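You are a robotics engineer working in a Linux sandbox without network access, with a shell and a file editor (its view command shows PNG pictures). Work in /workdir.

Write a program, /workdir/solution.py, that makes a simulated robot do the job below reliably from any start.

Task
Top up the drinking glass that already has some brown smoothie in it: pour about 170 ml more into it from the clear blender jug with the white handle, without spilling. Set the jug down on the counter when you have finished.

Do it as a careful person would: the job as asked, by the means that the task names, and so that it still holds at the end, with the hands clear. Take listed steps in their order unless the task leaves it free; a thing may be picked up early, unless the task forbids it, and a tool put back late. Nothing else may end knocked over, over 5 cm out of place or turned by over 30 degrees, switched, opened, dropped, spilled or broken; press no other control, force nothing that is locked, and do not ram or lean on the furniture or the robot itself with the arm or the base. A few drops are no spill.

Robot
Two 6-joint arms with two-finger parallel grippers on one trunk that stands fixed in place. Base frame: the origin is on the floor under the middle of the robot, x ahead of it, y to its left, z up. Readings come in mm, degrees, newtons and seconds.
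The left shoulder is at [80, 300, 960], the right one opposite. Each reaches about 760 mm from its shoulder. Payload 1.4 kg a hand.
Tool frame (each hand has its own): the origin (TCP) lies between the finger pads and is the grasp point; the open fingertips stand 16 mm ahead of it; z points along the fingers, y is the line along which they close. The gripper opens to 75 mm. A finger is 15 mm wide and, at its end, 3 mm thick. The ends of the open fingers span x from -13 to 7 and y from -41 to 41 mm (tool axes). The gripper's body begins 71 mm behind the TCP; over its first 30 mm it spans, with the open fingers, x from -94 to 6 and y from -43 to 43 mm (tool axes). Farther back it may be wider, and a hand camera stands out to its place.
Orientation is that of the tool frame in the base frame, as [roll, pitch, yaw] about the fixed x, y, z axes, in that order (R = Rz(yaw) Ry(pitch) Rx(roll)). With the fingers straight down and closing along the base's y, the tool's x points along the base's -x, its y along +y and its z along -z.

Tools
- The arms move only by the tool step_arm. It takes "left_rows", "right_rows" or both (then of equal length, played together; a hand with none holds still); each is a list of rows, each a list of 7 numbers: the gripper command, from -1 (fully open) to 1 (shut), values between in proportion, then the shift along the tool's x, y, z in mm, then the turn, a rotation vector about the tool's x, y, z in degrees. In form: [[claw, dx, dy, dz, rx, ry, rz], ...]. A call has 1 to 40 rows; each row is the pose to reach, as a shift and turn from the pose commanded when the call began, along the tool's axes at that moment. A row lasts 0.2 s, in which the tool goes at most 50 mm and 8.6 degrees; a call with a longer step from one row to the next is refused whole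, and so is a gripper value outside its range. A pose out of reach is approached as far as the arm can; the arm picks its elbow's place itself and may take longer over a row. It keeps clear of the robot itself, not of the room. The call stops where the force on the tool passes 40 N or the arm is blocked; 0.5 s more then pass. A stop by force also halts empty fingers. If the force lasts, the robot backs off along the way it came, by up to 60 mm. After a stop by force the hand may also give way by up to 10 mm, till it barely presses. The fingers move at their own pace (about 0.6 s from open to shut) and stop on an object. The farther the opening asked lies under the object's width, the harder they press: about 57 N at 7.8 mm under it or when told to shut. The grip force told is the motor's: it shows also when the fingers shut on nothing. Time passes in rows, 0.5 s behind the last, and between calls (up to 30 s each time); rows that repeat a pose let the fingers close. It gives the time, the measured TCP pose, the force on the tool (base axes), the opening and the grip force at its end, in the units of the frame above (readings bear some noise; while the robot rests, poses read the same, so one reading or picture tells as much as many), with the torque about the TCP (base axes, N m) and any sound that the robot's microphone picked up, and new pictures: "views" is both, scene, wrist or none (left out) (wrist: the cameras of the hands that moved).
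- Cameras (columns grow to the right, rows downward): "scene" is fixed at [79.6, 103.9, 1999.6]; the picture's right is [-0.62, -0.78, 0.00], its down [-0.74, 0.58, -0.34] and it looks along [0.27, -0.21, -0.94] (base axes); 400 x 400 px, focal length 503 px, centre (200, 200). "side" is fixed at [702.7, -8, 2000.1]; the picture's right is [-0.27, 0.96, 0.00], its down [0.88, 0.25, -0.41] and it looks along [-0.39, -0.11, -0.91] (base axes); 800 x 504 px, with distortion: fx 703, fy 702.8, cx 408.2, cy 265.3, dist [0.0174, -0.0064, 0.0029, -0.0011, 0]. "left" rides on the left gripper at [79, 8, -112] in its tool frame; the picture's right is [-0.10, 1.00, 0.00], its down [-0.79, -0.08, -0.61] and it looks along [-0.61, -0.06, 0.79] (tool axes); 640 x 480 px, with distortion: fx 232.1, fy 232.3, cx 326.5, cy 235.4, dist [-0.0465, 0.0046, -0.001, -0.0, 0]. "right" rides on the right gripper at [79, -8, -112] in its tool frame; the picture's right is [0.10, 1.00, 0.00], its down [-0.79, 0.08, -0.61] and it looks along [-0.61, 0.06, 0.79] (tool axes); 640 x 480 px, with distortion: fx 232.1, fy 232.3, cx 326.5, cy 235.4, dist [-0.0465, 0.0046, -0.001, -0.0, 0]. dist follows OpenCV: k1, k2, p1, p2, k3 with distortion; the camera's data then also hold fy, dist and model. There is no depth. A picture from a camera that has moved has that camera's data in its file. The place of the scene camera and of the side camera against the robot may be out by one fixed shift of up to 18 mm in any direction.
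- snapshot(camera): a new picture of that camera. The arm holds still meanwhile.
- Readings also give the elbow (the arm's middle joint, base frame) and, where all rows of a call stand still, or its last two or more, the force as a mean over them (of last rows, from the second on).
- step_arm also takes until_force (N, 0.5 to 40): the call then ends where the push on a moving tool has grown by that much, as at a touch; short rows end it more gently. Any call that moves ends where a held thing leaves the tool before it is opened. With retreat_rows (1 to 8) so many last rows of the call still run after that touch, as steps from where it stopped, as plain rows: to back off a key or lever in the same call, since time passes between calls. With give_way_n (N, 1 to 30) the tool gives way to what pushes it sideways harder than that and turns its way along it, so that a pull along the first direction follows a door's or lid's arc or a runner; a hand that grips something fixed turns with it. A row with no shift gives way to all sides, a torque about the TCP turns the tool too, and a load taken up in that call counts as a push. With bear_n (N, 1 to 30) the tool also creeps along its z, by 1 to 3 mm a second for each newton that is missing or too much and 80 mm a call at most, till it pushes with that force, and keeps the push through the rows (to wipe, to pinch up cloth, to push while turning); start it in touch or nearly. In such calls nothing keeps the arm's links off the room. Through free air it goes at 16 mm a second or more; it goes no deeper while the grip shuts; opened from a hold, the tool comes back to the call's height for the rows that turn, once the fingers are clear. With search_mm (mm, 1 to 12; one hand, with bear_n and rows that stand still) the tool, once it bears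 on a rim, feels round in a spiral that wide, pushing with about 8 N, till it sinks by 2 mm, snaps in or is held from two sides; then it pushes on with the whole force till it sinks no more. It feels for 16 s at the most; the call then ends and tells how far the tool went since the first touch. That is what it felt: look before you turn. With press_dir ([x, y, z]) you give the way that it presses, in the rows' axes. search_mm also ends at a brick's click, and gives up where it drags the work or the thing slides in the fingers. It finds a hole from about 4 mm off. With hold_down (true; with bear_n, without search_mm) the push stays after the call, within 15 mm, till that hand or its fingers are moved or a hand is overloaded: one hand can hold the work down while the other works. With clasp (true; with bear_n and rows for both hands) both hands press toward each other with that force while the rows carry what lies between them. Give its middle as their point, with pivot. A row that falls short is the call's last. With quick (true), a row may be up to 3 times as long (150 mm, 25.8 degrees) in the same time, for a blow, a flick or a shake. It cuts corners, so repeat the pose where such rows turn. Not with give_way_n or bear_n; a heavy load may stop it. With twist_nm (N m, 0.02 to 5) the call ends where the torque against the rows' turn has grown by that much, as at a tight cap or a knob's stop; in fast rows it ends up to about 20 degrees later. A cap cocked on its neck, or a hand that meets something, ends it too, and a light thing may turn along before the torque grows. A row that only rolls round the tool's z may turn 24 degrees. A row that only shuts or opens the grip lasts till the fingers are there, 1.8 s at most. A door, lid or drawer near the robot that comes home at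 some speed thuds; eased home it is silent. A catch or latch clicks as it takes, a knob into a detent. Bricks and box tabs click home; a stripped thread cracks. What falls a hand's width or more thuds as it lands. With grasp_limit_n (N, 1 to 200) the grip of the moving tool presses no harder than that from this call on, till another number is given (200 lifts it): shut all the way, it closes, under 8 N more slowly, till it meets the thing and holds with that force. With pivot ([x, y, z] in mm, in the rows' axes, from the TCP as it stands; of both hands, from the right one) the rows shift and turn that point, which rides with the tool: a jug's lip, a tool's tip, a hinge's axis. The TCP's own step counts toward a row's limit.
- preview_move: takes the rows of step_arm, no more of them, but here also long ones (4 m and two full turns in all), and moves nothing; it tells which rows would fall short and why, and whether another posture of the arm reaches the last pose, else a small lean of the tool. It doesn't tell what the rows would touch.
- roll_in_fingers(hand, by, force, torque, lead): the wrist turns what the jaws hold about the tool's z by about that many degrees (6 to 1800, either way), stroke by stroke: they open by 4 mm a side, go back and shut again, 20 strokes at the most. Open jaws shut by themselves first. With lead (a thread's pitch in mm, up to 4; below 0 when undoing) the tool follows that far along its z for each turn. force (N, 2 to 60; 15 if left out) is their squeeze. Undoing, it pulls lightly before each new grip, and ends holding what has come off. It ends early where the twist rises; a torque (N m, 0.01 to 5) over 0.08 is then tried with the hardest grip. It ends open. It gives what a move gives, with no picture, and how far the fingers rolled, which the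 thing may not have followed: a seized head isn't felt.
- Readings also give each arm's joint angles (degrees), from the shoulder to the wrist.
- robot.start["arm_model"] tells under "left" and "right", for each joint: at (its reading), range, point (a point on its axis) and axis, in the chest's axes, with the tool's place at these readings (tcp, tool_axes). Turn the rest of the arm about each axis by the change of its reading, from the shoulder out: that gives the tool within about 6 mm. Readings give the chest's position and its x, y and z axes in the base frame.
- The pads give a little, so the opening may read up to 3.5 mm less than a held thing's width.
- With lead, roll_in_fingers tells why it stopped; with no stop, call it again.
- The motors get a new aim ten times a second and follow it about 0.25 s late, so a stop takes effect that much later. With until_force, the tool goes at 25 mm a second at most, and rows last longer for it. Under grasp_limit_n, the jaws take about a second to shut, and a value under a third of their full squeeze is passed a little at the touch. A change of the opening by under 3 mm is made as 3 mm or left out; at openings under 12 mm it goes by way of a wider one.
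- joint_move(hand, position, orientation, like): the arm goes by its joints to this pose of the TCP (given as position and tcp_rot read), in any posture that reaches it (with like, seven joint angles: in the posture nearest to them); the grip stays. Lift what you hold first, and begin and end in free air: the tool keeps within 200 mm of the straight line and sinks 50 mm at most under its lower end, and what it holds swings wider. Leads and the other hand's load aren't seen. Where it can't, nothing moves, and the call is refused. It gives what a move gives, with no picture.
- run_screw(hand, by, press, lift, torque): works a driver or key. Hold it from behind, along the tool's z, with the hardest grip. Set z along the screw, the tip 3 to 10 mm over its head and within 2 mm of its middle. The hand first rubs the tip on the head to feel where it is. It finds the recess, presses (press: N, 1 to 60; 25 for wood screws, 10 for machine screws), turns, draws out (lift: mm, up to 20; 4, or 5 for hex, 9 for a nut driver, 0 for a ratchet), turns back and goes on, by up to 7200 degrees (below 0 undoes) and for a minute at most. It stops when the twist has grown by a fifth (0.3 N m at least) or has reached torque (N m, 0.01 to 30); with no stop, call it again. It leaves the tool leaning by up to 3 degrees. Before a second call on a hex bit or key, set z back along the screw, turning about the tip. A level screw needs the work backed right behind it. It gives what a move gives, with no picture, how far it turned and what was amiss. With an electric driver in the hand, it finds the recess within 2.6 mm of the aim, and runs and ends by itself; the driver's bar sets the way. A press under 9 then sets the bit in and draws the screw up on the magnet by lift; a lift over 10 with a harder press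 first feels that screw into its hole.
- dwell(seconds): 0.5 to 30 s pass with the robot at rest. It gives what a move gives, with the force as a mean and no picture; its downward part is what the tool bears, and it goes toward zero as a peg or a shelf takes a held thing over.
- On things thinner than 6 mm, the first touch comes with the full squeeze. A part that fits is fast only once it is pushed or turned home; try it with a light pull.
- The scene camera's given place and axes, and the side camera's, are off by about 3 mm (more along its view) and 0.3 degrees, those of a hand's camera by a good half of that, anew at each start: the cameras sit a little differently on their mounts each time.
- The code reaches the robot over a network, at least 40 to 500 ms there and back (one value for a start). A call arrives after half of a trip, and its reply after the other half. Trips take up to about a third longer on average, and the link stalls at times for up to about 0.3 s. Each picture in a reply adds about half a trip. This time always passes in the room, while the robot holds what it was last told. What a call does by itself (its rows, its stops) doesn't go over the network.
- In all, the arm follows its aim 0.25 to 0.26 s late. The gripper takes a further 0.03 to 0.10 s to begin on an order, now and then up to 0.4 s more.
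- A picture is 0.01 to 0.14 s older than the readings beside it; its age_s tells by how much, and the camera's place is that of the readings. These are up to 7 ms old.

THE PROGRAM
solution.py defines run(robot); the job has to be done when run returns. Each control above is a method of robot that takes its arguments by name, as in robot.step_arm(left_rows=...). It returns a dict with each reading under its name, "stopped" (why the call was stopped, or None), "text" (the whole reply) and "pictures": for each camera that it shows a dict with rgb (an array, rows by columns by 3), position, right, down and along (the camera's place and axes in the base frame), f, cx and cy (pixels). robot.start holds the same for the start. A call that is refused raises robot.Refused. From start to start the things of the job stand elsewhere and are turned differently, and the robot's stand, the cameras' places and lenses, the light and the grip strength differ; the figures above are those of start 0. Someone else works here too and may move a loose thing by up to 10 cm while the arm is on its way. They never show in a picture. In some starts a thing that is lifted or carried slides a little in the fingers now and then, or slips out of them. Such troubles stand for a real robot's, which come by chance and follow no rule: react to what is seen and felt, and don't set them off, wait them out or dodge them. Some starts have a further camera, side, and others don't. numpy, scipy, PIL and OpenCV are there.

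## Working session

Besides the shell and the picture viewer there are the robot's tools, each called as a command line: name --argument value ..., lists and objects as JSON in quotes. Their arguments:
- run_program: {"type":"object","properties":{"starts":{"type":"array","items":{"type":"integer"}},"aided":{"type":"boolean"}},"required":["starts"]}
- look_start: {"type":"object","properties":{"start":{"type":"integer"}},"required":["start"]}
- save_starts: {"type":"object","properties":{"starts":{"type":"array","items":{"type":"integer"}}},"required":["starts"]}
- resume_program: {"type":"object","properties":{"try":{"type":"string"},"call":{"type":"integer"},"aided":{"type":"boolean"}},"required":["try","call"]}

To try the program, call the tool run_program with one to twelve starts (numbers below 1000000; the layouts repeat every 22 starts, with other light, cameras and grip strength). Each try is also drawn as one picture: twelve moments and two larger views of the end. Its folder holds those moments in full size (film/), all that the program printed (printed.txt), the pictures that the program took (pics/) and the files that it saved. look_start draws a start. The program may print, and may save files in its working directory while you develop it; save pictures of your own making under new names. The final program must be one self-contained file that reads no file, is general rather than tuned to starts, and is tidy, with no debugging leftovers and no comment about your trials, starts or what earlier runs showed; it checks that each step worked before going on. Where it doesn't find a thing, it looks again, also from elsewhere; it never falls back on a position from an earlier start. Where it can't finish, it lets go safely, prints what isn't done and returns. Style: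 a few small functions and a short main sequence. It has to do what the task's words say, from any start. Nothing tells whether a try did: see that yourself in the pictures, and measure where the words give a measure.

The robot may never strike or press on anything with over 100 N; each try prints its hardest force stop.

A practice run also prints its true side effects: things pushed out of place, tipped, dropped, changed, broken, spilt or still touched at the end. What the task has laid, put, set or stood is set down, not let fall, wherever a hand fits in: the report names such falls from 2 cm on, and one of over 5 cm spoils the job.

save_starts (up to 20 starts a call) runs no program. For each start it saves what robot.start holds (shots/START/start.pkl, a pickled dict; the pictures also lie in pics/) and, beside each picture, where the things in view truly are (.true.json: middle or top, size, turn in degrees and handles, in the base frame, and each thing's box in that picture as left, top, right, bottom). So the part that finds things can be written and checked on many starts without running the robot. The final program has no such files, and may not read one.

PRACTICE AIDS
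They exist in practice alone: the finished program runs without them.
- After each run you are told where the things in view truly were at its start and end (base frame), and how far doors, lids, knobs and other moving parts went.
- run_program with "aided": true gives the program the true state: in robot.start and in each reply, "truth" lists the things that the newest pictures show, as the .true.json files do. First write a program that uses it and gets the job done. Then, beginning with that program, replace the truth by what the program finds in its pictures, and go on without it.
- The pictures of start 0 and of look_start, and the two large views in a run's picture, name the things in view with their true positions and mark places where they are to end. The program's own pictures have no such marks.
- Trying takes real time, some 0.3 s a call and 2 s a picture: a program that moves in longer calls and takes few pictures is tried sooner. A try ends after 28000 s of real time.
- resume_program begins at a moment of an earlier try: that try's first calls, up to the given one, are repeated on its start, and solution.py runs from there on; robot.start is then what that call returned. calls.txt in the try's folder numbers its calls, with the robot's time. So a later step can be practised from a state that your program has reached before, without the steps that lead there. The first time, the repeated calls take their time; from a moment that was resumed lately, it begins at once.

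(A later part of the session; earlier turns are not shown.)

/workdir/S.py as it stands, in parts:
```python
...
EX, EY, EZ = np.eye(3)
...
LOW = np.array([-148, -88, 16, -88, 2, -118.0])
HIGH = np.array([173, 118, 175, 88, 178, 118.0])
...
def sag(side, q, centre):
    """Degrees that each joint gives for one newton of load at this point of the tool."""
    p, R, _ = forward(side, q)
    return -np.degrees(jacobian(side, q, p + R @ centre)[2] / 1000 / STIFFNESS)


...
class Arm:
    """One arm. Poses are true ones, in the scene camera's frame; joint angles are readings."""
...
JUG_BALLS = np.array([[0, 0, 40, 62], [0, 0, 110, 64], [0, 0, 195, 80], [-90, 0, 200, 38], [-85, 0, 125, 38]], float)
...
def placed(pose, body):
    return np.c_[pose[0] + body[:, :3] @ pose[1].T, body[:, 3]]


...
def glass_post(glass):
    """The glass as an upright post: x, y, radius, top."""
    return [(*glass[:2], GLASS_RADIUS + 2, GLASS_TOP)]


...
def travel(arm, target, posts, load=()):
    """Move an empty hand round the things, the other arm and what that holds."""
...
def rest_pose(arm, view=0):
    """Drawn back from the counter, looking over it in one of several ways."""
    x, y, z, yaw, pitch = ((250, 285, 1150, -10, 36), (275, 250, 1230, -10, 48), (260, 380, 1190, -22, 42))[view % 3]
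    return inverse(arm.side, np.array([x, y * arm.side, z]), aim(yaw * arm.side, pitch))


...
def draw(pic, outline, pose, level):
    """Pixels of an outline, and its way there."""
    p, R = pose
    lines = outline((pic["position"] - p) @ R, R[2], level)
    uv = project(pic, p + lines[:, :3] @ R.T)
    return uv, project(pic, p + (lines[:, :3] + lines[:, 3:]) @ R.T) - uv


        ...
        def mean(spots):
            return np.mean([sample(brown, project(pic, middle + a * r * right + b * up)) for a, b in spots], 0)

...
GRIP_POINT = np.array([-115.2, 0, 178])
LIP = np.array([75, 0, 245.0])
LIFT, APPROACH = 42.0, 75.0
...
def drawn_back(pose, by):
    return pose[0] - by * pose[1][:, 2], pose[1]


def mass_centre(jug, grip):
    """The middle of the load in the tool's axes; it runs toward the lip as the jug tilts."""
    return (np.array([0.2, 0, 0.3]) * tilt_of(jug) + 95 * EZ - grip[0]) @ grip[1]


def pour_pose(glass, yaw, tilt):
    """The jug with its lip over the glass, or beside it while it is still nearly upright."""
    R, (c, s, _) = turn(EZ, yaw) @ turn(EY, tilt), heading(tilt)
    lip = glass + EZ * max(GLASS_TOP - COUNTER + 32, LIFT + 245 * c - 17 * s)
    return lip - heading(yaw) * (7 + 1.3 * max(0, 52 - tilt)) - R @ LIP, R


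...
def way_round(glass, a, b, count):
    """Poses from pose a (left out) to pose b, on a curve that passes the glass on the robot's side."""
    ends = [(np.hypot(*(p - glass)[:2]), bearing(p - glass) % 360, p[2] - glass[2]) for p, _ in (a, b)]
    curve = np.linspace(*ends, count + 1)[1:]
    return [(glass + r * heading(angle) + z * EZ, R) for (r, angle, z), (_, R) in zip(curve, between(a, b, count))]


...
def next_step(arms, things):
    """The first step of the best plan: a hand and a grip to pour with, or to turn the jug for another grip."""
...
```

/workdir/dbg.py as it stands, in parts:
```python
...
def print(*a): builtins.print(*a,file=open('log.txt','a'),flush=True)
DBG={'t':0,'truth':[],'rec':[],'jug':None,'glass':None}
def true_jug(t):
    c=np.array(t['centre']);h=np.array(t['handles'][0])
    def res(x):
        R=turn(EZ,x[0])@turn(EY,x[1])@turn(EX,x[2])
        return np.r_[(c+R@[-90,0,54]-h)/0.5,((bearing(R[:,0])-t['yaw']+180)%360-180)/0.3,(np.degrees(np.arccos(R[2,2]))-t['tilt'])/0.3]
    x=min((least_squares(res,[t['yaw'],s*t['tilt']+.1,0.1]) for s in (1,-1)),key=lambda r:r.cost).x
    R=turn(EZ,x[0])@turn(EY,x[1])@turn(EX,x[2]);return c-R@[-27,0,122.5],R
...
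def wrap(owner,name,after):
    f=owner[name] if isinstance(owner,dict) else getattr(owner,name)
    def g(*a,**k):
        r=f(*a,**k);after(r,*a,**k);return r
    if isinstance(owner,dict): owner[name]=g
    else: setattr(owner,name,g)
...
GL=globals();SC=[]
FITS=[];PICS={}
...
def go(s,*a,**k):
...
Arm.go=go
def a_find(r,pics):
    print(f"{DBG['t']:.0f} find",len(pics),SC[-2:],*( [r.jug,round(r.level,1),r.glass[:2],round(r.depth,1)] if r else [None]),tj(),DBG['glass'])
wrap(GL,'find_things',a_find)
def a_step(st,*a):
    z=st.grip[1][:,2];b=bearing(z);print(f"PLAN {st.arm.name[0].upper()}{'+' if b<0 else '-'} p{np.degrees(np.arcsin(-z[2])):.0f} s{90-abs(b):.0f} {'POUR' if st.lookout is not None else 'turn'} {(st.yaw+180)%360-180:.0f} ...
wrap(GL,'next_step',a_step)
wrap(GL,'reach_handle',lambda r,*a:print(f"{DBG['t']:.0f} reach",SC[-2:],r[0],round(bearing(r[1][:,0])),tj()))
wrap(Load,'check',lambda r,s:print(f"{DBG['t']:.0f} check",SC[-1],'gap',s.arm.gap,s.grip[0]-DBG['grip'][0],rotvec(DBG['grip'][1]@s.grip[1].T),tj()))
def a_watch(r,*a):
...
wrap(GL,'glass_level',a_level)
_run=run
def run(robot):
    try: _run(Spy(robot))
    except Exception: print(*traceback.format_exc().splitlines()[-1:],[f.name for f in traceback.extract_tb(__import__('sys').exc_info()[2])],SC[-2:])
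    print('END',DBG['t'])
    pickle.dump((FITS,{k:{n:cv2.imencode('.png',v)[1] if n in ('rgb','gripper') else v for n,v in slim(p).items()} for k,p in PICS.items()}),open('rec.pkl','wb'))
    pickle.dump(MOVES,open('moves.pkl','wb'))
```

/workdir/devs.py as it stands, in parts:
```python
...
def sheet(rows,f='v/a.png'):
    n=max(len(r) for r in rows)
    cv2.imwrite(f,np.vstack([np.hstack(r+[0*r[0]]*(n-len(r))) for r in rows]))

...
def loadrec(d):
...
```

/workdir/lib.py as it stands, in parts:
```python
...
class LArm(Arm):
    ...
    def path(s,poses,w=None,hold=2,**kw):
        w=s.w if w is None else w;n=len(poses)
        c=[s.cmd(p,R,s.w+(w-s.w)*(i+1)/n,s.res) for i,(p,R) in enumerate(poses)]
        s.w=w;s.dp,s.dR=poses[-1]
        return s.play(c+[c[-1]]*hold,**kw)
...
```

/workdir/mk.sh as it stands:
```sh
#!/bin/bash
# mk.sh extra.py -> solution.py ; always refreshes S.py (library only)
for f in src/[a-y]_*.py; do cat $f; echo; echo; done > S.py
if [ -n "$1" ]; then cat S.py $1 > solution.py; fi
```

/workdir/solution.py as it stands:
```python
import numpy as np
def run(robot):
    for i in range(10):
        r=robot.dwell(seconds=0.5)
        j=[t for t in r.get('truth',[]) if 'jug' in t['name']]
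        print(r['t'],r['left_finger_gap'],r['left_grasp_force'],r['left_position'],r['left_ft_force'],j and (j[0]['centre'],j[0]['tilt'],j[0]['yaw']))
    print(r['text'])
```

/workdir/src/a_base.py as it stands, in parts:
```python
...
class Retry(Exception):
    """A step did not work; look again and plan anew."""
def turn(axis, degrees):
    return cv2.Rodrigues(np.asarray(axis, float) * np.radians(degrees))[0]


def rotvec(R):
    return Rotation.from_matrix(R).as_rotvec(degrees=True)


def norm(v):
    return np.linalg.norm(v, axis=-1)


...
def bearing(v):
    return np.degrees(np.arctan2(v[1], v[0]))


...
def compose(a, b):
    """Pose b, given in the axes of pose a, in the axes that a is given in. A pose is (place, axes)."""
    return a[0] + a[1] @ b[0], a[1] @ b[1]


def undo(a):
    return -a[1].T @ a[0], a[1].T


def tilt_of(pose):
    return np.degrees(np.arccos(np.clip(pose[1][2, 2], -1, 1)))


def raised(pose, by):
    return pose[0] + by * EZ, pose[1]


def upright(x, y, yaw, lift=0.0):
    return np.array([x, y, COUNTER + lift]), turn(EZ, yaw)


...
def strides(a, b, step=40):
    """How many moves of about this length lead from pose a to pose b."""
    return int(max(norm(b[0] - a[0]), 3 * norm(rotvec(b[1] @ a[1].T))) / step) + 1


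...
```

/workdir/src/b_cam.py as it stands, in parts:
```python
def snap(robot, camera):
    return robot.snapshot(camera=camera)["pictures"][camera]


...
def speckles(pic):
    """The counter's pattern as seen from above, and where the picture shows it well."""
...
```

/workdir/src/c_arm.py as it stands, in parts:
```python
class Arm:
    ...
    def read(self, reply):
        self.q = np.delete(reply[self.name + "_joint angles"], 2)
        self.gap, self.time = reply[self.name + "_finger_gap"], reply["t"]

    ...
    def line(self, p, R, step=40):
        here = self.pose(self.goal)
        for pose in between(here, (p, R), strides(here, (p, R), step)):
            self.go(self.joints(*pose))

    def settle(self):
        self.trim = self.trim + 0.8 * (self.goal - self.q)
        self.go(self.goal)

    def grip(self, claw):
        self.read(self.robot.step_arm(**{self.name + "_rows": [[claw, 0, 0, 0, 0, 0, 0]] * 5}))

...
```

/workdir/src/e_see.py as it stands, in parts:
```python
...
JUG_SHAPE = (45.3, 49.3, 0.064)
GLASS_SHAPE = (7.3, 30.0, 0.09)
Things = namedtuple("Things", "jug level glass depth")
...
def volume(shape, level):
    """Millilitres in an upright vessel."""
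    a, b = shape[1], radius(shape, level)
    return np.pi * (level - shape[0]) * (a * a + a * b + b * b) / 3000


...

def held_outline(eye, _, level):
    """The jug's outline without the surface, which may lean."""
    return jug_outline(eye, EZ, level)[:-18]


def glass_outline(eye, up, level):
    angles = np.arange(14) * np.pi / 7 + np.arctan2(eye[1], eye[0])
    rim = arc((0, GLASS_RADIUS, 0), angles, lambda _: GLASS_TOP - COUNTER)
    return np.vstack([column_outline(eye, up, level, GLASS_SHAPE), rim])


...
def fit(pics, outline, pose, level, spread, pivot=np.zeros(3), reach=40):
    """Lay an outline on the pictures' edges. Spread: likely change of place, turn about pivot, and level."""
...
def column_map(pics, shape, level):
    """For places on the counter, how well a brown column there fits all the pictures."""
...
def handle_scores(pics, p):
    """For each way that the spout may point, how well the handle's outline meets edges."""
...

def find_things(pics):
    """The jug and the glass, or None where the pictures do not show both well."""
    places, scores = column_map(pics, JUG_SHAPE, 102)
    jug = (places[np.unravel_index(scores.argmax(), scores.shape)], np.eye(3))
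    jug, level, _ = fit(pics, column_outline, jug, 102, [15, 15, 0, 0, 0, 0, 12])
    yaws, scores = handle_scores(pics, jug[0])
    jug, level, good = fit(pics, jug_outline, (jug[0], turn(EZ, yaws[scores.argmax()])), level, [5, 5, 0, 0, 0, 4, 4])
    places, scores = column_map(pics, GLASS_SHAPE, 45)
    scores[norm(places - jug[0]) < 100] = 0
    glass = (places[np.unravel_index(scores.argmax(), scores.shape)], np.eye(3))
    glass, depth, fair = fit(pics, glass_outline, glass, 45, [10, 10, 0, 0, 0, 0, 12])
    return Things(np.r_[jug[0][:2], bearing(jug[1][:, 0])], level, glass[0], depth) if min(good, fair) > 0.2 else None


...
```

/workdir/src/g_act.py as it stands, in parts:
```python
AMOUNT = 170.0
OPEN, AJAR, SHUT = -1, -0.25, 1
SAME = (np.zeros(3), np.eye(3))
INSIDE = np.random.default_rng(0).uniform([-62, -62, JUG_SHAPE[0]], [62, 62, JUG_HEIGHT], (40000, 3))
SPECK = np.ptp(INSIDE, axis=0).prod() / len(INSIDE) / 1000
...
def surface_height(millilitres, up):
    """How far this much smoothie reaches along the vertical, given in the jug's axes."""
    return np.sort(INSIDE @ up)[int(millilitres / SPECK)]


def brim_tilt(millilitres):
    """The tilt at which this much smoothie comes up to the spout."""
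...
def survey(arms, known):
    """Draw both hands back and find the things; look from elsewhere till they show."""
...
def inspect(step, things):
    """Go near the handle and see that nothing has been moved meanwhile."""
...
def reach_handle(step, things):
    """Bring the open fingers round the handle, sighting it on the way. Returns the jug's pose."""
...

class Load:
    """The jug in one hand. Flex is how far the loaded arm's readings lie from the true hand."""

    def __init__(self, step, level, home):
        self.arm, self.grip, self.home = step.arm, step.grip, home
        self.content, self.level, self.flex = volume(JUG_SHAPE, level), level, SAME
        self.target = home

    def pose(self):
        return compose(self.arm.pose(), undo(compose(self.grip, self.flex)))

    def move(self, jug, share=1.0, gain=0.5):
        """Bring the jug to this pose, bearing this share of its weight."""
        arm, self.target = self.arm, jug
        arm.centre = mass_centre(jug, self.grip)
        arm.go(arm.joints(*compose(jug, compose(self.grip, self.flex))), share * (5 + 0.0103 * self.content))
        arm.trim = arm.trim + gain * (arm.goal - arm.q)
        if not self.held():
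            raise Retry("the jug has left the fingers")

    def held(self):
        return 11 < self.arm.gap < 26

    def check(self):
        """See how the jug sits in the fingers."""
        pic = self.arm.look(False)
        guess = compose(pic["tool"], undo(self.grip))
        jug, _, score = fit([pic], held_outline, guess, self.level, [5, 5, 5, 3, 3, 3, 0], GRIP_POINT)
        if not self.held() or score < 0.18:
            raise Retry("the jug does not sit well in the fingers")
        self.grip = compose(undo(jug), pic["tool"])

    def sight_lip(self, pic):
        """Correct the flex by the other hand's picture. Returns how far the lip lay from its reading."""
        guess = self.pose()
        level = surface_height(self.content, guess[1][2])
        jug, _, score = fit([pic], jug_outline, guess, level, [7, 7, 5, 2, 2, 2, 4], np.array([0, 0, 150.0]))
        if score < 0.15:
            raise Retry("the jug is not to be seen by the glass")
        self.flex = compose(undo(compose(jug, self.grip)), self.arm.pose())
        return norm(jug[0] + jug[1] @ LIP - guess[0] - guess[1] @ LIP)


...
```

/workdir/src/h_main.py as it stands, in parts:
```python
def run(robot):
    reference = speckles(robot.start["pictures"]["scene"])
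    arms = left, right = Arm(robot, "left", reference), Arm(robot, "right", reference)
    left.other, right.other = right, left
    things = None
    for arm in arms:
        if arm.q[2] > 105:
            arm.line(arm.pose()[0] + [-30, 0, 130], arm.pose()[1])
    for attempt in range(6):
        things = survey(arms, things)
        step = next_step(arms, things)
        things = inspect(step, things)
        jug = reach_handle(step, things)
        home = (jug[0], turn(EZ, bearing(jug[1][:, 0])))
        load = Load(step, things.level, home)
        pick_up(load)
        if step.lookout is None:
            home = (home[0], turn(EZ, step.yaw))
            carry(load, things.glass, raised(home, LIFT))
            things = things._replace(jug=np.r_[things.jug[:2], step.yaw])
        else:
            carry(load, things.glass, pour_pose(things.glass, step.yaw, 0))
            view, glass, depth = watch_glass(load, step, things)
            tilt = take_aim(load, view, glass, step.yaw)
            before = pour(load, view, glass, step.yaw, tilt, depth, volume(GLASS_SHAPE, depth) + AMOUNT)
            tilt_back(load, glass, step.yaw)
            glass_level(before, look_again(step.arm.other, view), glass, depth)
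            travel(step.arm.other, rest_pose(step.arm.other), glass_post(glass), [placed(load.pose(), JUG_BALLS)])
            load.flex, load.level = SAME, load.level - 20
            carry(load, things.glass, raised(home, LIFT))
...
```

View /workdir/v/a.png

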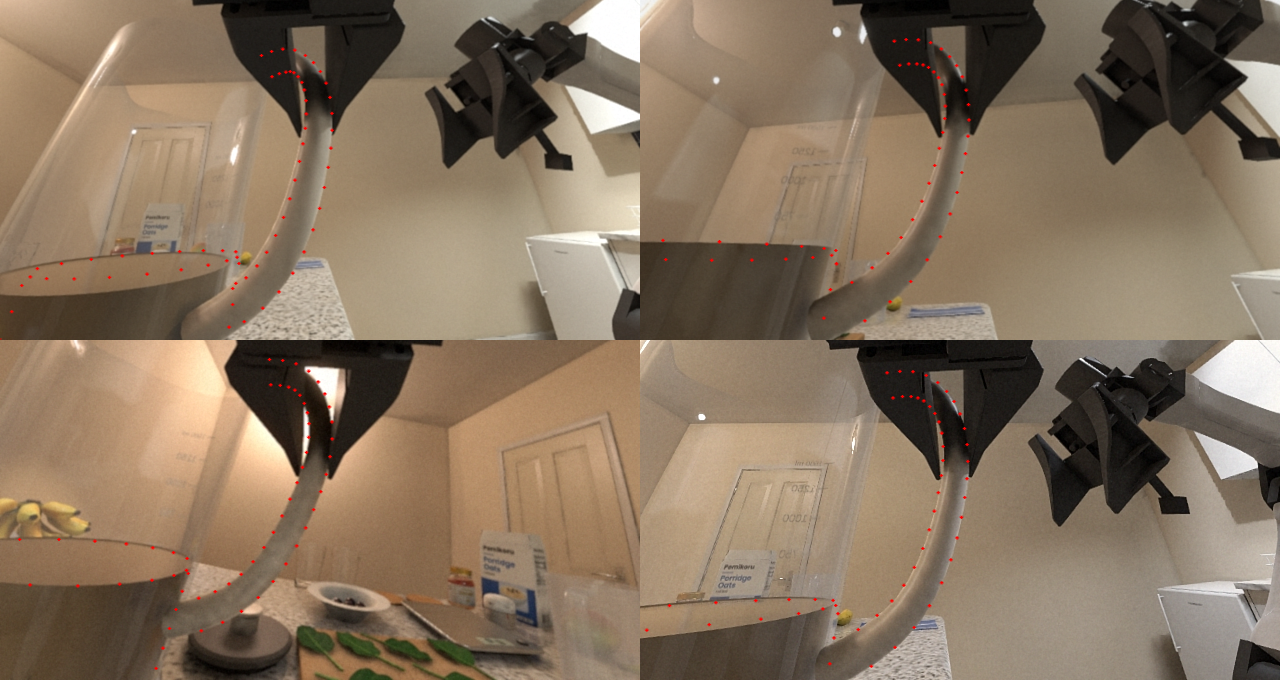

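```bash
cd /workdir && cp -r src src_v1 && python3 - <<'E'
import re
s=open('src/e_see.py').read()
a=s.index('def held_outline');b=s.index('def glass_outline')
s=s[:a]+s[b:]
a=s.index('def find_things')
s=s[:a]+'''def find_column(pics, outline, shape, level, taken=()):
    """The best of the places where such a brown column may stand: pose, level, score."""
    (places, scores), fits = column_map(pics, shape, level), []
    for place in taken:
        scores[norm(places - place) < 100] = 0
    for _ in range(4):
        place = places[np.unravel_index(scores.argmax(), scores.shape)]
        scores[norm(places - place) < 40] = 0
        fits.append(fit(pics, outline, (place, np.eye(3)), level, [15, 15, 0, 0, 0, 0, 14]))
    return max(fits, key=lambda found: found[2])


def find_things(pics):
    """The jug and the glass, or None where the pictures do not show both well."""
    jug, level, _ = find_column(pics, column_outline, JUG_SHAPE, 96)
    yaws, scores = handle_scores(pics, jug[0])
    jug, level, good = fit(pics, jug_outline, (jug[0], turn(EZ, yaws[scores.argmax()])), level, [5, 5, 0, 0, 0, 4, 4])
    glass, depth, fair = max((find_column(pics, glass_outline, GLASS_SHAPE, depth, [jug[0]]) for depth in (45, 80)),
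                             key=lambda found: found[2])
    return Things(np.r_[jug[0][:2], bearing(jug[1][:, 0])], level, glass[0], depth) if min(good, fair) > 0.28 else None
'''
open('src/e_see.py','w').write(s)

s=open('src/g_act.py').read()
a=s.index('class Load')
s=s[:a].replace('SAME = (np.zeros(3), np.eye(3))\n','')+'''class Load:
    """The jug in one hand; grip is the tool in the jug's axes, as last seen."""

    def __init__(self, step, level, home):
        self.arm, self.grip, self.planned, self.home, self.target = step.arm, step.grip, step.grip, home, home
        self.content = volume(JUG_SHAPE, level)

    def pose(self):
        return compose(self.arm.pose(), undo(self.grip))

    def held(self):
        return self.arm.gap > 8

    def joints(self, jug, weight):
        """Joint angles for this pose; at the joints' limits the jug's turn gives way first, its place last."""
        def misfit(q):
            p, R = compose(self.arm.pose(q), undo(self.grip))
            return np.r_[p - jug[0], rotvec(R @ jug[1].T) * [3, 3, 0.5]]

        q = self.arm.joints(*compose(jug, self.grip))
        give = weight * sag(self.arm.side, q, self.arm.centre)
        low, high = LOW + 1 + np.maximum(give, 0), HIGH - 1 + np.minimum(give, 0)
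        return least_squares(misfit, np.clip(q, low + 0.1, high - 0.1), bounds=(low, high)).x

    def move(self, jug, share=1.0, gain=0.5):
        """Bring the jug to this pose, bearing this share of its weight."""
        arm, self.target, weight = self.arm, jug, share * (5 + 0.0103 * self.content)
        arm.centre = mass_centre(jug, self.grip)
        arm.go(self.joints(jug, weight), weight)
        arm.trim = arm.trim + gain * (arm.goal - arm.q)

    def sight(self, pics, spread, pivot=GRIP_POINT):
        """The jug's pose as these pictures show it, and how well they do."""
        guess = self.pose()
        return fit(pics, jug_outline, guess, surface_height(self.content, guess[1][2]), spread, pivot)[::2]

    def check(self):
        """See how the jug sits in the fingers."""
        pics = [self.arm.look(False), self.arm.other.look(False), snap(self.arm.robot, "scene")]
        jug, score = max((self.sight(pics[1:], [4, 4, 5, a, a, a, 2]) for a in (3, 10)), key=lambda seen: seen[1])
        if score > 0.15:
            self.grip = compose(undo(jug), self.arm.pose())
        return pics

    def require_firm(self):
        shift, swing = self.grip[0] - self.planned[0], rotvec(self.grip[1] @ self.planned[1].T)
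        if not self.held() or norm(shift) > 22 or norm(swing) > 15:
            raise Retry("the jug has slipped in the fingers")


def pick_up(load):
    load.arm.grip(SHUT)
    load.require_firm()
    start = load.pose()
    for share, lift in ((0.3, 1), (0.6, 3), (0.88, 5), (1, 25)):
        load.move(raised(start, lift), share, 0)
    for _ in range(2):
        load.check()
        load.require_firm()
        load.move(raised(load.home, LIFT))


def carry(load, glass, jug, heed):
    """Carry the jug round the glass to this pose; heed is called after each look at it."""
    for pose in way_round(glass, load.target, jug, strides(load.target, jug)):
        load.check()
        heed()
        load.move(pose)
    load.check()
    heed()


class Watch:
    """The free hand's camera at its lookout. Keeps the glass's place and level as this camera has them."""

    def __init__(self, load, lookout, things):
        self.arm, self.glass, self.depth = load.arm.other, things.glass, things.depth
        travel(self.arm, lookout, glass_post(self.glass), [placed(load.pose(), JUG_BALLS)])
        self.arm.settle()
        self.look(True)

    def look(self, anew):
        if anew:
            self.view = self.arm.look()
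        else:
            self.view = dict(self.view, rgb=snap(self.arm.robot, self.arm.name)["rgb"])
            del self.view["colours"]
        spread = [6, 6, 3, 0, 0, 0, 2] if anew else [1, 1, 1, 0, 0, 0, 6]
        glass, self.depth, score = fit([self.view], glass_outline, (self.glass, np.eye(3)), self.depth, spread)
        if score < 0.2:
            raise Retry("the glass is not to be seen where it was")
        self.glass = glass[0]
        return volume(GLASS_SHAPE, self.depth)


def lip_error(load, watch, correct):
    """How far the lip lies from where it was thought to be."""
    guess = load.pose()
    jug, score = load.sight([watch.view], [7, 7, 5, 2, 2, 2, 4], 150 * EZ)
    if score < 0.15:
        raise Retry("the jug is not to be seen by the glass")
    if correct:
        load.grip = compose(undo(jug), load.arm.pose())
    load.require_firm()
    return norm(jug[0] + jug[1] @ LIP - guess[0] - guess[1] @ LIP)


def take_aim(load, watch, yaw):
    """Tilt the jug till the smoothie is nearly at the spout, with the lip over the glass."""
    last = brim_tilt(load.content) - 6
    for i, tilt in enumerate([*np.linspace(0, last, 7), *[last] * 5]):
        load.move(pour_pose(watch.glass, yaw, tilt))
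        watch.look(True)
        if lip_error(load, watch, True) < 6 and i > 6:
            return
    raise Retry("the lip does not come to rest over the glass")


def pour(load, watch, yaw, goal):
    """Tilt on, keeping a gentle stream, till the glass is about to hold the goal; then stop the stream."""
    tilt, amount, rate = tilt_of(load.target), watch.look(False), 0
    total, limit = load.content + amount, brim_tilt(load.content + amount - goal) + 5
    while amount + 0.9 * rate < goal:
        tilt += np.clip(0.07 * (np.clip((goal - amount) / 5, 7, 18) - rate), -3, 1.2)
        if tilt > limit:
            raise Retry("the level in the glass does not rise as it should")
        then, had = load.arm.time, amount
        load.move(pour_pose(watch.glass, yaw, tilt), gain=0.3)
        amount = watch.look(False)
        rate, load.content = (amount - had) / (load.arm.time - then), total - amount
        if lip_error(load, watch, False) > 20:
            raise Retry("the jug has shifted over the glass")
    for _ in range(2):
        load.move(pour_pose(watch.glass, yaw, tilt - 5))


def fill_glass(load, step, things, goal):
    """Pour under the other hand's eye till the glass holds the goal, and right the jug again."""
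    glass = things.glass
    try:
        watch = Watch(load, step.lookout, things)
        take_aim(load, watch, step.yaw)
        for _ in range(3):
            if watch.look(False) < goal - 8:
                glass = watch.glass
                pour(load, watch, step.yaw, goal)
    finally:
        tilt = tilt_of(load.target)
        for tilt in np.linspace(tilt, 0, int(tilt / 11) + 2)[1:]:
            load.move(pour_pose(glass, step.yaw, tilt))
        travel(step.arm.other, rest_pose(step.arm.other), glass_post(glass), [placed(load.pose(), JUG_BALLS)])


def put_down(load, glass):
    """Take the jug to its home, lower it onto the counter and hand its weight over."""
    carry(load, glass, raised(load.home, LIFT), lambda: None)
    for lift in (25, 14, 10):
        load.move(raised(load.home, lift))
    for lift in (5, 0):
        load.move(raised(load.home, lift), 1, 0)
    trim = load.arm.trim
    for share in (0.67, 0.33, 0):
        load.arm.trim = share * trim
        load.move(load.home, share, 0)


def let_go(arm):
    arm.weight, arm.trim = 0.0, np.zeros(6)
    arm.grip(AJAR)
    arm.line(*drawn_back(arm.pose(), APPROACH))


def use_jug(step, things, goal):
    """Take the jug, pour from it or turn it for a better grip, and set it down again whatever happens."""
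    jug = reach_handle(step, things)
    load = Load(step, things.level, upright(*jug[0][:2], bearing(jug[1][:, 0])))
    try:
        pick_up(load)
        if step.lookout is None:
            load.home = upright(*jug[0][:2], step.yaw)
        else:
            carry(load, things.glass, pour_pose(things.glass, step.yaw, 0), load.require_firm)
            fill_glass(load, step, things, goal)
    finally:
        if load.held():
            put_down(load, things.glass)
        let_go(step.arm)
'''
open('src/g_act.py','w').write(s)
open('src/h_main.py','w').write('''def run(robot):
    reference = speckles(robot.start["pictures"]["scene"])
    arms = left, right = Arm(robot, "left", reference), Arm(robot, "right", reference)
    left.other, right.other = right, left
    for arm in arms:
        if arm.q[2] > 105:
            arm.line(arm.pose()[0] + [-30, 0, 130], arm.pose()[1])
    things = survey(arms, None)
    goal = volume(GLASS_SHAPE, things.depth) + AMOUNT
    for attempt in range(8):
        if volume(GLASS_SHAPE, things.depth) > goal - 15:
            break
        try:
            step = next_step(arms, things)
            things = inspect(step, things)
            use_jug(step, things, goal)
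            if step.lookout is None:
                things = things._replace(jug=np.r_[things.jug[:2], step.yaw])
        except Retry as trouble:
            print("Again:", trouble)
        things = survey(arms, things)
''')
s=open('dbg.py').read()
a=s.index("wrap(Load,'check'");b=s.index('_run=run')
s=s[:a]+'''def terr(j):
    if not DBG['jug']: return ''
    T=true_jug(DBG['jug']);return f"err {j[0]-T[0]-DBG['off']} {rotvec(T[1].T@j[1])}"
def a_check(r,s):
    for p in r: PICS.setdefault(id(p['rgb']),p)
    FITS[-1]['all']=[id(p['rgb']) for p in r];FITS[-1]['planned']=compose(s.arm.pose(),undo(s.planned))
    print(f"{DBG['t']:.0f} check",SC[-2:],'gap',s.arm.gap,s.grip[0]-DBG['grip'][0],rotvec(DBG['grip'][1]@s.grip[1].T),terr(s.pose()),DBG['jug'] and DBG['jug']['tilt'])
wrap(Load,'check',a_check)
def lip_true():
    if not DBG['jug']: return ''
    j=true_jug(DBG['jug']);return j[0]+j[1]@LIP-DBG['glass']
def a_lip(r,s,w,correct):
    j=FITS[-1]['result'][0]
    print(f"{DBG['t']:.1f}",'lip' if correct else 'level',SC[-2:],w.view['placed'],f"{w.depth:.1f} ml {volume(GLASS_SHAPE,w.depth):.0f} tilt {tilt_of(s.target):.1f} {tilt_of(j):.1f}",DBG['jug'] and DBG['jug']['tilt'],f'd {r:.0f} seen',j[0]+j[1]@LIP-w.glass,'true',lip_true())
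wrap(GL,'lip_error',a_lip)
_pour=pour
def pour(load,watch,yaw,goal):
    print(f"{DBG['t']:.0f} POUR brim {brim_tilt(load.content)} have {volume(GLASS_SHAPE,watch.depth):.0f} goal {goal:.0f}");DBG['w']=watch;_pour(load,watch,yaw,goal)
wrap(GL,'fill_glass',lambda r,*a:print(f"{DBG['t']:.0f} filled {DBG['w'].depth:.1f} ml {volume(GLASS_SHAPE,DBG['w'].depth):.0f}"))
'''+s[b:]
s=s.replace("def a_find(r,pics):\n","def a_find(r,pics):\n    if r:\n        DBG.setdefault('first',r);DBG['last']=r\n        if DBG['jug']: DBG['off']=r.glass-DBG['glass']\n")
s=s.replace("SC[-2:],*( [r.jug","[[round(float(f['result'][2]),2) for f in FITS if f['outline']=='jug_outline'][-1],max(SC[-8:])],*( [r.jug")
s=s.replace("    print('END',DBG['t'])","    a,b=DBG.get('first'),DBG.get('last')\n    print('END',DBG['t'],a and f'glass +{volume(GLASS_SHAPE,b.depth)-volume(GLASS_SHAPE,a.depth):.0f} jug -{volume(JUG_SHAPE,a.level)-volume(JUG_SHAPE,b.level):.0f}')")
open('dbg.py','w').write(s)
E
cat > lg.sh <<'E'
#!/bin/bash
# lg.sh RUNNO [pattern]: condensed logs
for d in runs/$1*; do echo "== $d"; grep -E "${2:-PLAN|Again|POUR|filled|END|STOP|SOUND|run_path|Error|None}" $d/log.txt | cut -c1-${3:-150} | sed 's/  */ /g' | tr '\n' '|'; echo; done
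E
./mk.sh dbg.py && python3 - <<'E'
import sys;sys.path.insert(0,'/workdir')
from devs import *
import glob
for d in ('runs/032_start0','runs/032_start4','runs/032_start21','runs/032_start10'):
    F=loadrec(d)
    for f in F:
        if f['outline']=='column_outline':
            t=time.process_time();r=find_things(f['pics']);print(d[-7:],r and (r.jug,round(r.level,1),r.glass,round(r.depth,1)),round(time.process_time()-t,1))
E
```

```text
_start0 (array([442.4, -99.2, 110.3]), np.float64(101.2), array([434.7,  71. , 940. ]), np.float64(42.4)) 1.4
_start4 (array([ 535.2, -206.7,  -28.6]), np.float64(108.0), array([677.4,  62.1, 940. ]), np.float64(41.0)) 1.4
_start4 (array([ 535.7, -205.8,  -28.4]), np.float64(107.7), array([677.6,  61.9, 940. ]), np.float64(41.5)) 1.4
_start4 (array([ 523.2, -188.3,    9.4]), np.float64(108.0), array([677.6,  62. , 940. ]), np.float64(41.0)) 1.3
_start4 (array([ 523.9, -184.8,   11.2]), np.float64(107.8), array([677.5,  62. , 940. ]), np.float64(41.6)) 1.3
_start4 (array([ 524.4, -197.6,    9.3]), np.float64(104.1), array([677.9,  62.1, 940. ]), np.float64(51.0)) 1.4
start21 (array([ 493. , -145.9,   83.8]), np.float64(104.6), array([628.2, 173.2, 940. ]), np.float64(40.9)) 1.3
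start21 (array([ 494. , -146.1,   83.2]), np.float64(104.3), array([628.4, 173.4, 940. ]), np.float64(41.3)) 1.3
start21 (array([ 501.7, -149.5,   56.4]), np.float64(104.4), array([628.3, 173.4, 940. ]), np.float64(41.0)) 1.3
start21 (array([ 502.2, -149.5,   55.9]), np.float64(104.4), array([627.6, 174.3, 940. ]), np.float64(39.7)) 1.3
start10 (array([ 517.1, -162.3,    3. ]), np.float64(105.2), array([561.4,  89. , 940. ]), np.float64(41.9)) 1.3
start10 (array([ 517.2, -162.8,    2.5]), np.float64(104.9), array([561.4,  89.3, 940. ]), np.float64(42.0)) 1.3
start10 (array([ 528.9, -160.7,   13.8]), np.float64(89.3), array([561.1,  89.1, 940. ]), np.float64(80.2)) 1.3
```

```bash
cd /workdir && sed -i 's/        if load.held():\n            put_down/X/' src/g_act.py && python3 - <<'E'
s=open('/workdir/src/g_act.py').read()
s=s.replace("        if load.held():\n            put_down","        if load.held() and load.arm.weight:\n            put_down")
open('/workdir/src/g_act.py','w').write(s)
E
./mk.sh dbg.py
```

```text
(no output)
```

run_program --starts '[0,10,21,4,1,2]' --aided true

```text
start 0: the program ran to its end; ended at 161 s after 220 calls; force stops 0; side effects: none; picture: runs/035_start0/film.png
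truly, at the start (base frame, mm): blender jug middle [451.0, -132.0, 1063.0], turned 111.0 degrees; patterned glass middle [437.0, 62.0, 997.0], turned 128.0 degrees; top left drawer middle [574.0, 445.0, 813.0], slid to 0.0 (shut 0.0, open 475.0); pulse button middle [603.0, 540.0, 986.0], slid to -0.0 (shut 0.0, open 4.0); blender speed dial middle [597.0, 600.0, 993.0], turned to 0.0 degrees (shut 0.0, open 135.0); spinach leaf middle [643.0, -413.0, 960.0], turned -101.0 degrees; spinach leaf middle [656.0, -536.0, 958.0], turned -124.0 degrees
truly, at the end (base frame, mm): blender jug middle [429.0, -143.0, 1063.0], turned 120.0 degrees; patterned glass middle [437.0, 62.0, 997.0], turned 128.0 degrees
truly, parts that move: top left drawer slides from 0 (shut) to 475 (open) mm: 0 at the start, 0 to 0 on the way, 0 at the end; pulse button slides from 0 (shut) to 4 (open) mm: -0 at the start, -0 to -0 on the way, -0 at the end; blender speed dial turns from 0 (shut) to 135 (open) degrees: 0 at the start, 0 to 0 on the way, 0 at the end

start 10: the program ran to its end; ended at 110 s after 194 calls; force stops 0; side effects: none; picture: runs/035_start10/film.png
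truly, at the start (base frame, mm): blender jug middle [489.0, -174.0, 1063.0], turned 2.0 degrees; patterned glass middle [557.0, 82.0, 997.0], turned -6.0 degrees; top left drawer middle [624.0, 445.0, 813.0], slid to 0.0 (shut 0.0, open 475.0); pulse button middle [653.0, 540.0, 986.0], slid to -0.0 (shut 0.0, open 4.0)
truly, at the end (base frame, mm): blender jug middle [496.0, -179.0, 1063.0], turned 0.0 degrees; patterned glass middle [557.0, 82.0, 997.0], turned -6.0 degrees
truly, parts that move: top left drawer slides from 0 (shut) to 475 (open) mm: 0 at the start, 0 to 0 on the way, 0 at the end; pulse button slides from 0 (shut) to 4 (open) mm: -0 at the start, -0 to -0 on the way, -0 at the end

start 21: the program ran to its end; ended at 184 s after 262 calls; force stops 0; side effects: none; picture: runs/035_start21/film.png
truly, at the start (base frame, mm): blender jug middle [493.0, -170.0, 1063.0], turned 82.0 degrees; patterned glass middle [627.0, 173.0, 997.0], turned -30.0 degrees; top left drawer middle [574.0, 495.0, 813.0], slid to 0.0 (shut 0.0, open 475.0); pulse button middle [603.0, 590.0, 986.0], slid to -0.0 (shut 0.0, open 4.0); spinach leaf middle [643.0, -363.0, 960.0], turned -101.0 degrees; spinach leaf middle [656.0, -486.0, 958.0], turned -124.0 degrees; dish cloth middle [465.0, -828.0, 941.0], its own corners [[350.0, -784.0, 941.0], [351.0, -785.0, 943.0], [569.0, -769.0, 943.0], [569.0, -767.0, 941.0]], 52% lying open
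truly, at the end (base frame, mm): blender jug middle [486.0, -166.0, 1063.0], turned 51.0 degrees; patterned glass middle [627.0, 173.0, 997.0], turned -30.0 degrees; spinach leaf middle [643.0, -363.0, 960.0], turned -101.0 degrees
truly, parts that move: top left drawer slides from 0 (shut) to 475 (open) mm: 0 at the start, 0 to 0 on the way, 0 at the end; pulse button slides from 0 (shut) to 4 (open) mm: -0 at the start, -0 to -0 on the way, -0 at the end

start 4: the program ran to its end; ended at 205 s after 297 calls; force stops 0; side effects: none; picture: runs/035_start4/film.png
truly, at the start (base frame, mm): blender jug middle [522.0, -184.0, 1063.0], turned -27.0 degrees; patterned glass middle [685.0, 74.0, 997.0], turned 33.0 degrees; pulse button middle [653.0, 440.0, 986.0], slid to -0.0 (shut 0.0, open 4.0); top left drawer middle [624.0, 345.0, 813.0], slid to 0.0 (shut 0.0, open 475.0); blender speed dial middle [647.0, 500.0, 993.0], turned to 0.0 degrees (shut 0.0, open 135.0)
truly, at the end (base frame, mm): blender jug middle [519.0, -163.0, 1063.0], turned -21.0 degrees; patterned glass middle [685.0, 74.0, 997.0], turned 33.0 degrees
truly, parts that move: pulse button slides from 0 (shut) to 4 (open) mm: -0 at the start, -0 to -0 on the way, -0 at the end; top left drawer slides from 0 (shut) to 475 (open) mm: 0 at the start, 0 to 0 on the way, 0 at the end; blender speed dial turns from 0 (shut) to 135 (open) degrees: 0 at the start, 0 to 0 on the way, 0 at the end

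start 1: the program ran to its end; ended at 197 s after 282 calls; force stops 0; side effects: none; picture: runs/035_start1/film.png
truly, at the start (base frame, mm): blender jug middle [455.0, -89.0, 1063.0], turned -155.0 degrees; patterned glass middle [515.0, 88.0, 997.0], turned -16.0 degrees; pulse button middle [603.0, 490.0, 986.0], slid to -0.0 (shut 0.0, open 4.0); top left drawer middle [574.0, 395.0, 813.0], slid to 0.0 (shut 0.0, open 475.0); blender speed dial middle [597.0, 550.0, 993.0], turned to 0.0 degrees (shut 0.0, open 135.0); blender base middle [697.0, 525.0, 1005.0], turned -90.0 degrees
truly, at the end (base frame, mm): blender jug middle [430.0, -87.0, 1063.0], turned -85.0 degrees; patterned glass middle [515.0, 88.0, 997.0], turned -16.0 degrees; pulse button middle [603.0, 490.0, 986.0], slid to -0.0 (shut 0.0, open 4.0)
truly, parts that move: pulse button slides from 0 (shut) to 4 (open) mm: -0 at the start, -0 to -0 on the way, -0 at the end; top left drawer slides from 0 (shut) to 475 (open) mm: 0 at the start, 0 to 0 on the way, 0 at the end; blender speed dial turns from 0 (shut) to 135 (open) degrees: 0 at the start, 0 to 0 on the way, 0 at the end; kitchen light dimmer knob turns from 0 (shut) to 270 (open) degrees: 270 at the start, 270 to 270 on the way, 270 at the end; drive coupling turns from 0 (shut) to 360 (open) degrees: 0 at the start, 0 to 0 on the way, 0 at the end

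start 2: the program ran to its end; ended at 109 s after 181 calls; force stops 0; side effects: none; picture: runs/035_start2/film.png
truly, at the start (base frame, mm): blender jug middle [509.0, -165.0, 1063.0], turned 91.0 degrees; patterned glass middle [541.0, 142.0, 997.0], turned 66.0 degrees; top left drawer middle [624.0, 445.0, 813.0], slid to 0.0 (shut 0.0, open 475.0); pulse button middle [653.0, 540.0, 986.0], slid to -0.0 (shut 0.0, open 4.0)
truly, at the end (base frame, mm): blender jug middle [503.0, -171.0, 1063.0], turned 91.0 degrees; patterned glass middle [541.0, 142.0, 997.0], turned 66.0 degrees
truly, parts that move: top left drawer slides from 0 (shut) to 475 (open) mm: 0 at the start, 0 to 0 on the way, 0 at the end; pulse button slides from 0 (shut) to 4 (open) mm: -0 at the start, -0 to -0 on the way, -0 at the end
```

```bash
cd /workdir; ./lg.sh 035
```

```text
== runs/035_start0
PLAN R+ p10 s0 POUR 90 (2.17)|Again: the jug has slipped in the fingers|PLAN R+ p10 s0 POUR 90 (2.17)|101 POUR brim 68.5 have 114 goal 280|142 filled 86.8 ml 283|END 160.0 glass +173 jug -163|
== runs/035_start1
PLAN L- p20 s0 turn -84 (6.08)|PLAN R- p3 s0 POUR 0 (2.92)|124 POUR brim 70.0 have 106 goal 280|166 filled 88.2 ml 289|END 195.3 glass +174 jug -176|
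== runs/035_start10
PLAN L+ p10 s0 POUR 20 (2.79)|54 POUR brim 68.0 have 106 goal 278|88 filled 86.0 ml 279|END 109.2 glass +165 jug -163|
== runs/035_start2
PLAN R+ p3 s0 POUR 100 (2.55)|50 POUR brim 68.0 have 106 goal 276|89 filled 86.8 ml 283|END 107.9 glass +175 jug -174|
== runs/035_start21
PLAN R+ p20 s0 turn 54 (4.08)|PLAN L+ p10 s0 POUR 30 (2.82)|114 POUR brim 68.0 have 109 goal 275|153 filled 85.0 ml 275|END 182.6 glass +162 jug -156|
== runs/035_start4
PLAN L+ p10 s25 turn 8 (4.58)|Again: the jug has slipped in the fingers|PLAN L+ p10 s25 turn 12 (4.59)|Again: the jug has slipped in the fingers|PLAN L+ p3 s0 POUR 40 (4.03)|142 POUR brim 67.0 have 112 goal 275|181 filled 86.1 ml 279|END 204.2 glass +155 jug -157|
```

```bash
cd /workdir && sed 's/  */ /g' runs/035_start0/log.txt | grep -v " level " | cut -c1-165; grep " level " runs/035_start4/log.txt | sed 's/  */ /g' | awk '{printf "%s/%s/%s ", $8,$10,$12}'
```

```text
5 find 3 [0.43, 0.45] [442.3 -99.2 110.4] 101.3 [434.8 70.9] 42.4 true yaw 111.0 tilt 0 [451.0, -132.0, 1063.0] [437. 62. 940.]
PLAN R+ p10 s0 POUR 90 (2.17)
11 find 3 [0.42, 0.46] [ 441.1 -100.1 111.4] 101.2 [434.6 70.9] 42.3 true yaw 111.0 tilt 0 [451.0, -132.0, 1063.0] [437. 62. 940.]
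25 reach [0.55, 0.56] [ 439.8 -101.8 941.6] 112 true yaw 111.0 tilt 0 [451.0, -132.0, 1063.0]
30 check [0.33, 0.33] gap 16.3 [4.3 1.6 5.6] [ 7.9 -4.2 -8.7] err [-0.9 -6.5 1.3] [0.5 0.6 1.4] 7
32 check [0.33, 0.33] gap 16.3 [2.3 0.1 9.1] [11. -5.7 -8.2] err [3.1 0.3 0.8] [-0.3 -0.9 -0.3] 3
34 check [0.32, 0.32] gap 16.0 [ 5.1 1. 10.9] [12. -6.7 -4.8] err [-1.3 -1.3 1.8] [-0.4 -1.7 2.3] 2
36 check [0.31, 0.31] gap 16.0 [ 2.3 -0. 11.4] [14. -4.9 -3.9] err [-4.5 -0.7 2.4] [ 0.7 -0.8 2. ] 2
36 check [0.32, 0.32] gap 16.0 [ 2.3 -0.5 11.7] [14.5 -4.8 -4.5] err [-6.8 -0.5 2.2] [ 1.9 -1.1 1.2] 3
38 check [0.29, 0.29] gap 16.0 [ 2.8 -0.8 9.7] [13.9 -5.2 -7.2] err [1.9 0.6 1.3] [ 0.4 -1.4 -1.2] 1
Again: the jug has slipped in the fingers
53 find 3 [0.43, 0.46] [ 436.5 -106.1 113.4] 101.7 [434.8 71. ] 42.3 true yaw 113.0 tilt 0 [448.0, -137.0, 1063.0] [437. 62. 940.]
PLAN R+ p10 s0 POUR 90 (2.17)
58 find 3 [0.4, 0.45] [ 436.8 -106. 113.5] 101.4 [434.4 71.2] 42.2 true yaw 113.0 tilt 0 [448.0, -137.0, 1063.0] [437. 62. 940.]
72 reach [0.57, 0.57] [ 436. -107.5 941.5] 114 true yaw 113.0 tilt 0 [448.0, -137.0, 1063.0]
78 check [0.31, 0.31] gap 16.0 [2.6 1.3 6.4] [ 4.1 -5.7 -6.2] err [4.3 1.6 0.6] [-0.5 -0.8 -0.8] 4
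79 check [0.33, 0.33] gap 16.0 [2.1 2.3 6.9] [ 4.5 -6.2 -3.6] err [-2.5 -1.8 0.6] [ 0.7 -0.9 1.5] 0
81 check [0.31, 0.31] gap 16.0 [4. 2.4 7.5] [ 4.3 -6.1 -3.8] err [-2.2 -0.6 0.9] [ 0.4 -1.2 1.6] 1
83 check [0.31, 0.31] gap 16.0 [3.2 2.4 8.5] [ 4.6 -5.5 -2.4] err [-0.7 -1. 2.2] [-0.5 -1.1 1.9] 2
85 check [0.31, 0.31] gap 16.0 [1.4 2.5 7.2] [ 5.1 -4.3 -1.4] err [-1.9 -3. 1.4] [-0.3 -0.8 2.1] 2
91.4 lip [0.53, 0.48] True 43.1 ml 113 tilt 0.0 0.8 1 d 7 seen [ 9.4 -79.9 284.9] true [ 2.1 -71.1 284.8]
92.8 lip [0.53, 0.47] True 43.0 ml 112 tilt 10.4 10.8 11 d 5 seen [ 3. -63.8 279.2] true [ -9.1 -53.2 279.4]
94.2 lip [0.52, 0.49] True 42.9 ml 112 tilt 20.8 21.2 21 d 3 seen [ 0. -49.3 261.3] true [-18.6 -38.7 262.4]
95.7 lip [0.52, 0.5] True 43.1 ml 112 tilt 31.2 31.7 32 d 2 seen [ -1.5 -33.2 239.1] true [-15.8 -22.6 238.9]
97.1 lip [0.51, 0.46] True 43.0 ml 112 tilt 41.7 42.2 42 d 2 seen [ -0.4 -20.1 210.3] true [-20.5 -9.2 210.6]
98.5 lip [0.52, 0.45] True 43.3 ml 113 tilt 52.1 52.5 53 d 2 seen [ -5.3 -7.2 173.7] true [-22.9 2.2 173.1]
99.9 lip [0.52, 0.4] True 43.3 ml 113 tilt 62.5 64.6 63 d 11 seen [-10.5 -4.5 142.3] true [-16.6 0.5 143. ]
101.3 lip [0.51, 0.41] True 43.5 ml 114 tilt 62.5 62.3 61 d 3 seen [ -1. -0.9 150.3] true [ -6.7 2.7 150.7]
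101 POUR brim 68.5 have 114 goal 280
142 filled 86.8 ml 283
142 check [0.29, 0.28] gap 16.0 [ -2. -16.8 2.2] [ 2.1 1.2 -9.6] err [ 9.9 -12.6 -3. ] [-6.5 3.7 -2.9] 6
143 check [0.29, 0.29] gap 16.0 [ 1.2 -15.7 7. ] [ 1.8 -0.1 -11.6] err [17.8 -6.6 -9.4] [-9.4 2.2 -1.1] 11
145 check [0.25, 0.32] gap 16.0 [5.3 0.2 9.6] [ 14.5 -1.7 -16. ] err [ 4.3 -8.1 -5.6] [ 0.7 1.2 -1.4] 12
160 find 3 [0.42, 0.5] [ 415.6 -113.8 120.2] 82.3 [434.9 72. ] 86.8 true yaw 120.0 tilt 0 [429.0, -143.0, 1063.0] [437. 62. 940.]
END 160.0 glass +173 jug -163
112/62.2/60 112/63.4/61 112/64.6/62 112/65.8/64 112/67.0/65 115/68.2/66 119/69.3/67 135/70.2/68 151/70.5/69 168/70.7/69 181/70.8/69 190/71.2/69 208/71.9/70 223/71.6/70 234/71.3/70 242/71.2/70 248/71.2/70 255/71.3/70 260/71.3/70 265/71.5/70 269/71.7/70 272/71.9/70 272/72.2/71 277/72.7/70 
```

```bash
cd /workdir && cat > pg.py <<'E'
from devs import *
import sys
rows=[]
for d in sys.argv[1:]:
    F=loadrec(d);G=[f for f in F if f['outline']=='glass_outline' and len(f['pics'])==1]
    P=[f for f in G if f['args'][0][0]==1];row=[]
    for f in (P[0],P[-1]):
        p=f['pics'][0];uv=draw(p,glass_outline,*f['result'][:2])[0]
        c=uv.mean(0);h=np.ptp(uv,axis=0).max()*0.62;k=-160/h;M=np.array([[k,0,150-k*c[0]],[0,k,160-k*c[1]]])
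        im=cv2.warpAffine(p['rgb'][...,::-1],M,(300,320),flags=cv2.INTER_CUBIC)
        for q in uv@M[:,:2].T+M[:,2]: cv2.circle(im,tuple(np.round(q*8).astype(int).tolist()),8,(0,0,255),-1,cv2.LINE_AA,3)
        cv2.putText(im,f"{d.split('_')[-1]} {f['result'][1]:.1f} d{norm(p['position']-f['result'][0][0]):.0f}",(3,14),0,0.5,(255,255,0));row.append(im)
    rows+=row
sheet([rows[i:i+4] for i in range(0,len(rows),4)])
E
python3 pg.py runs/035_start4 runs/035_start0 runs/035_start21 runs/035_start1 runs/035_start10 runs/035_start2
```

```text
(no output)
```

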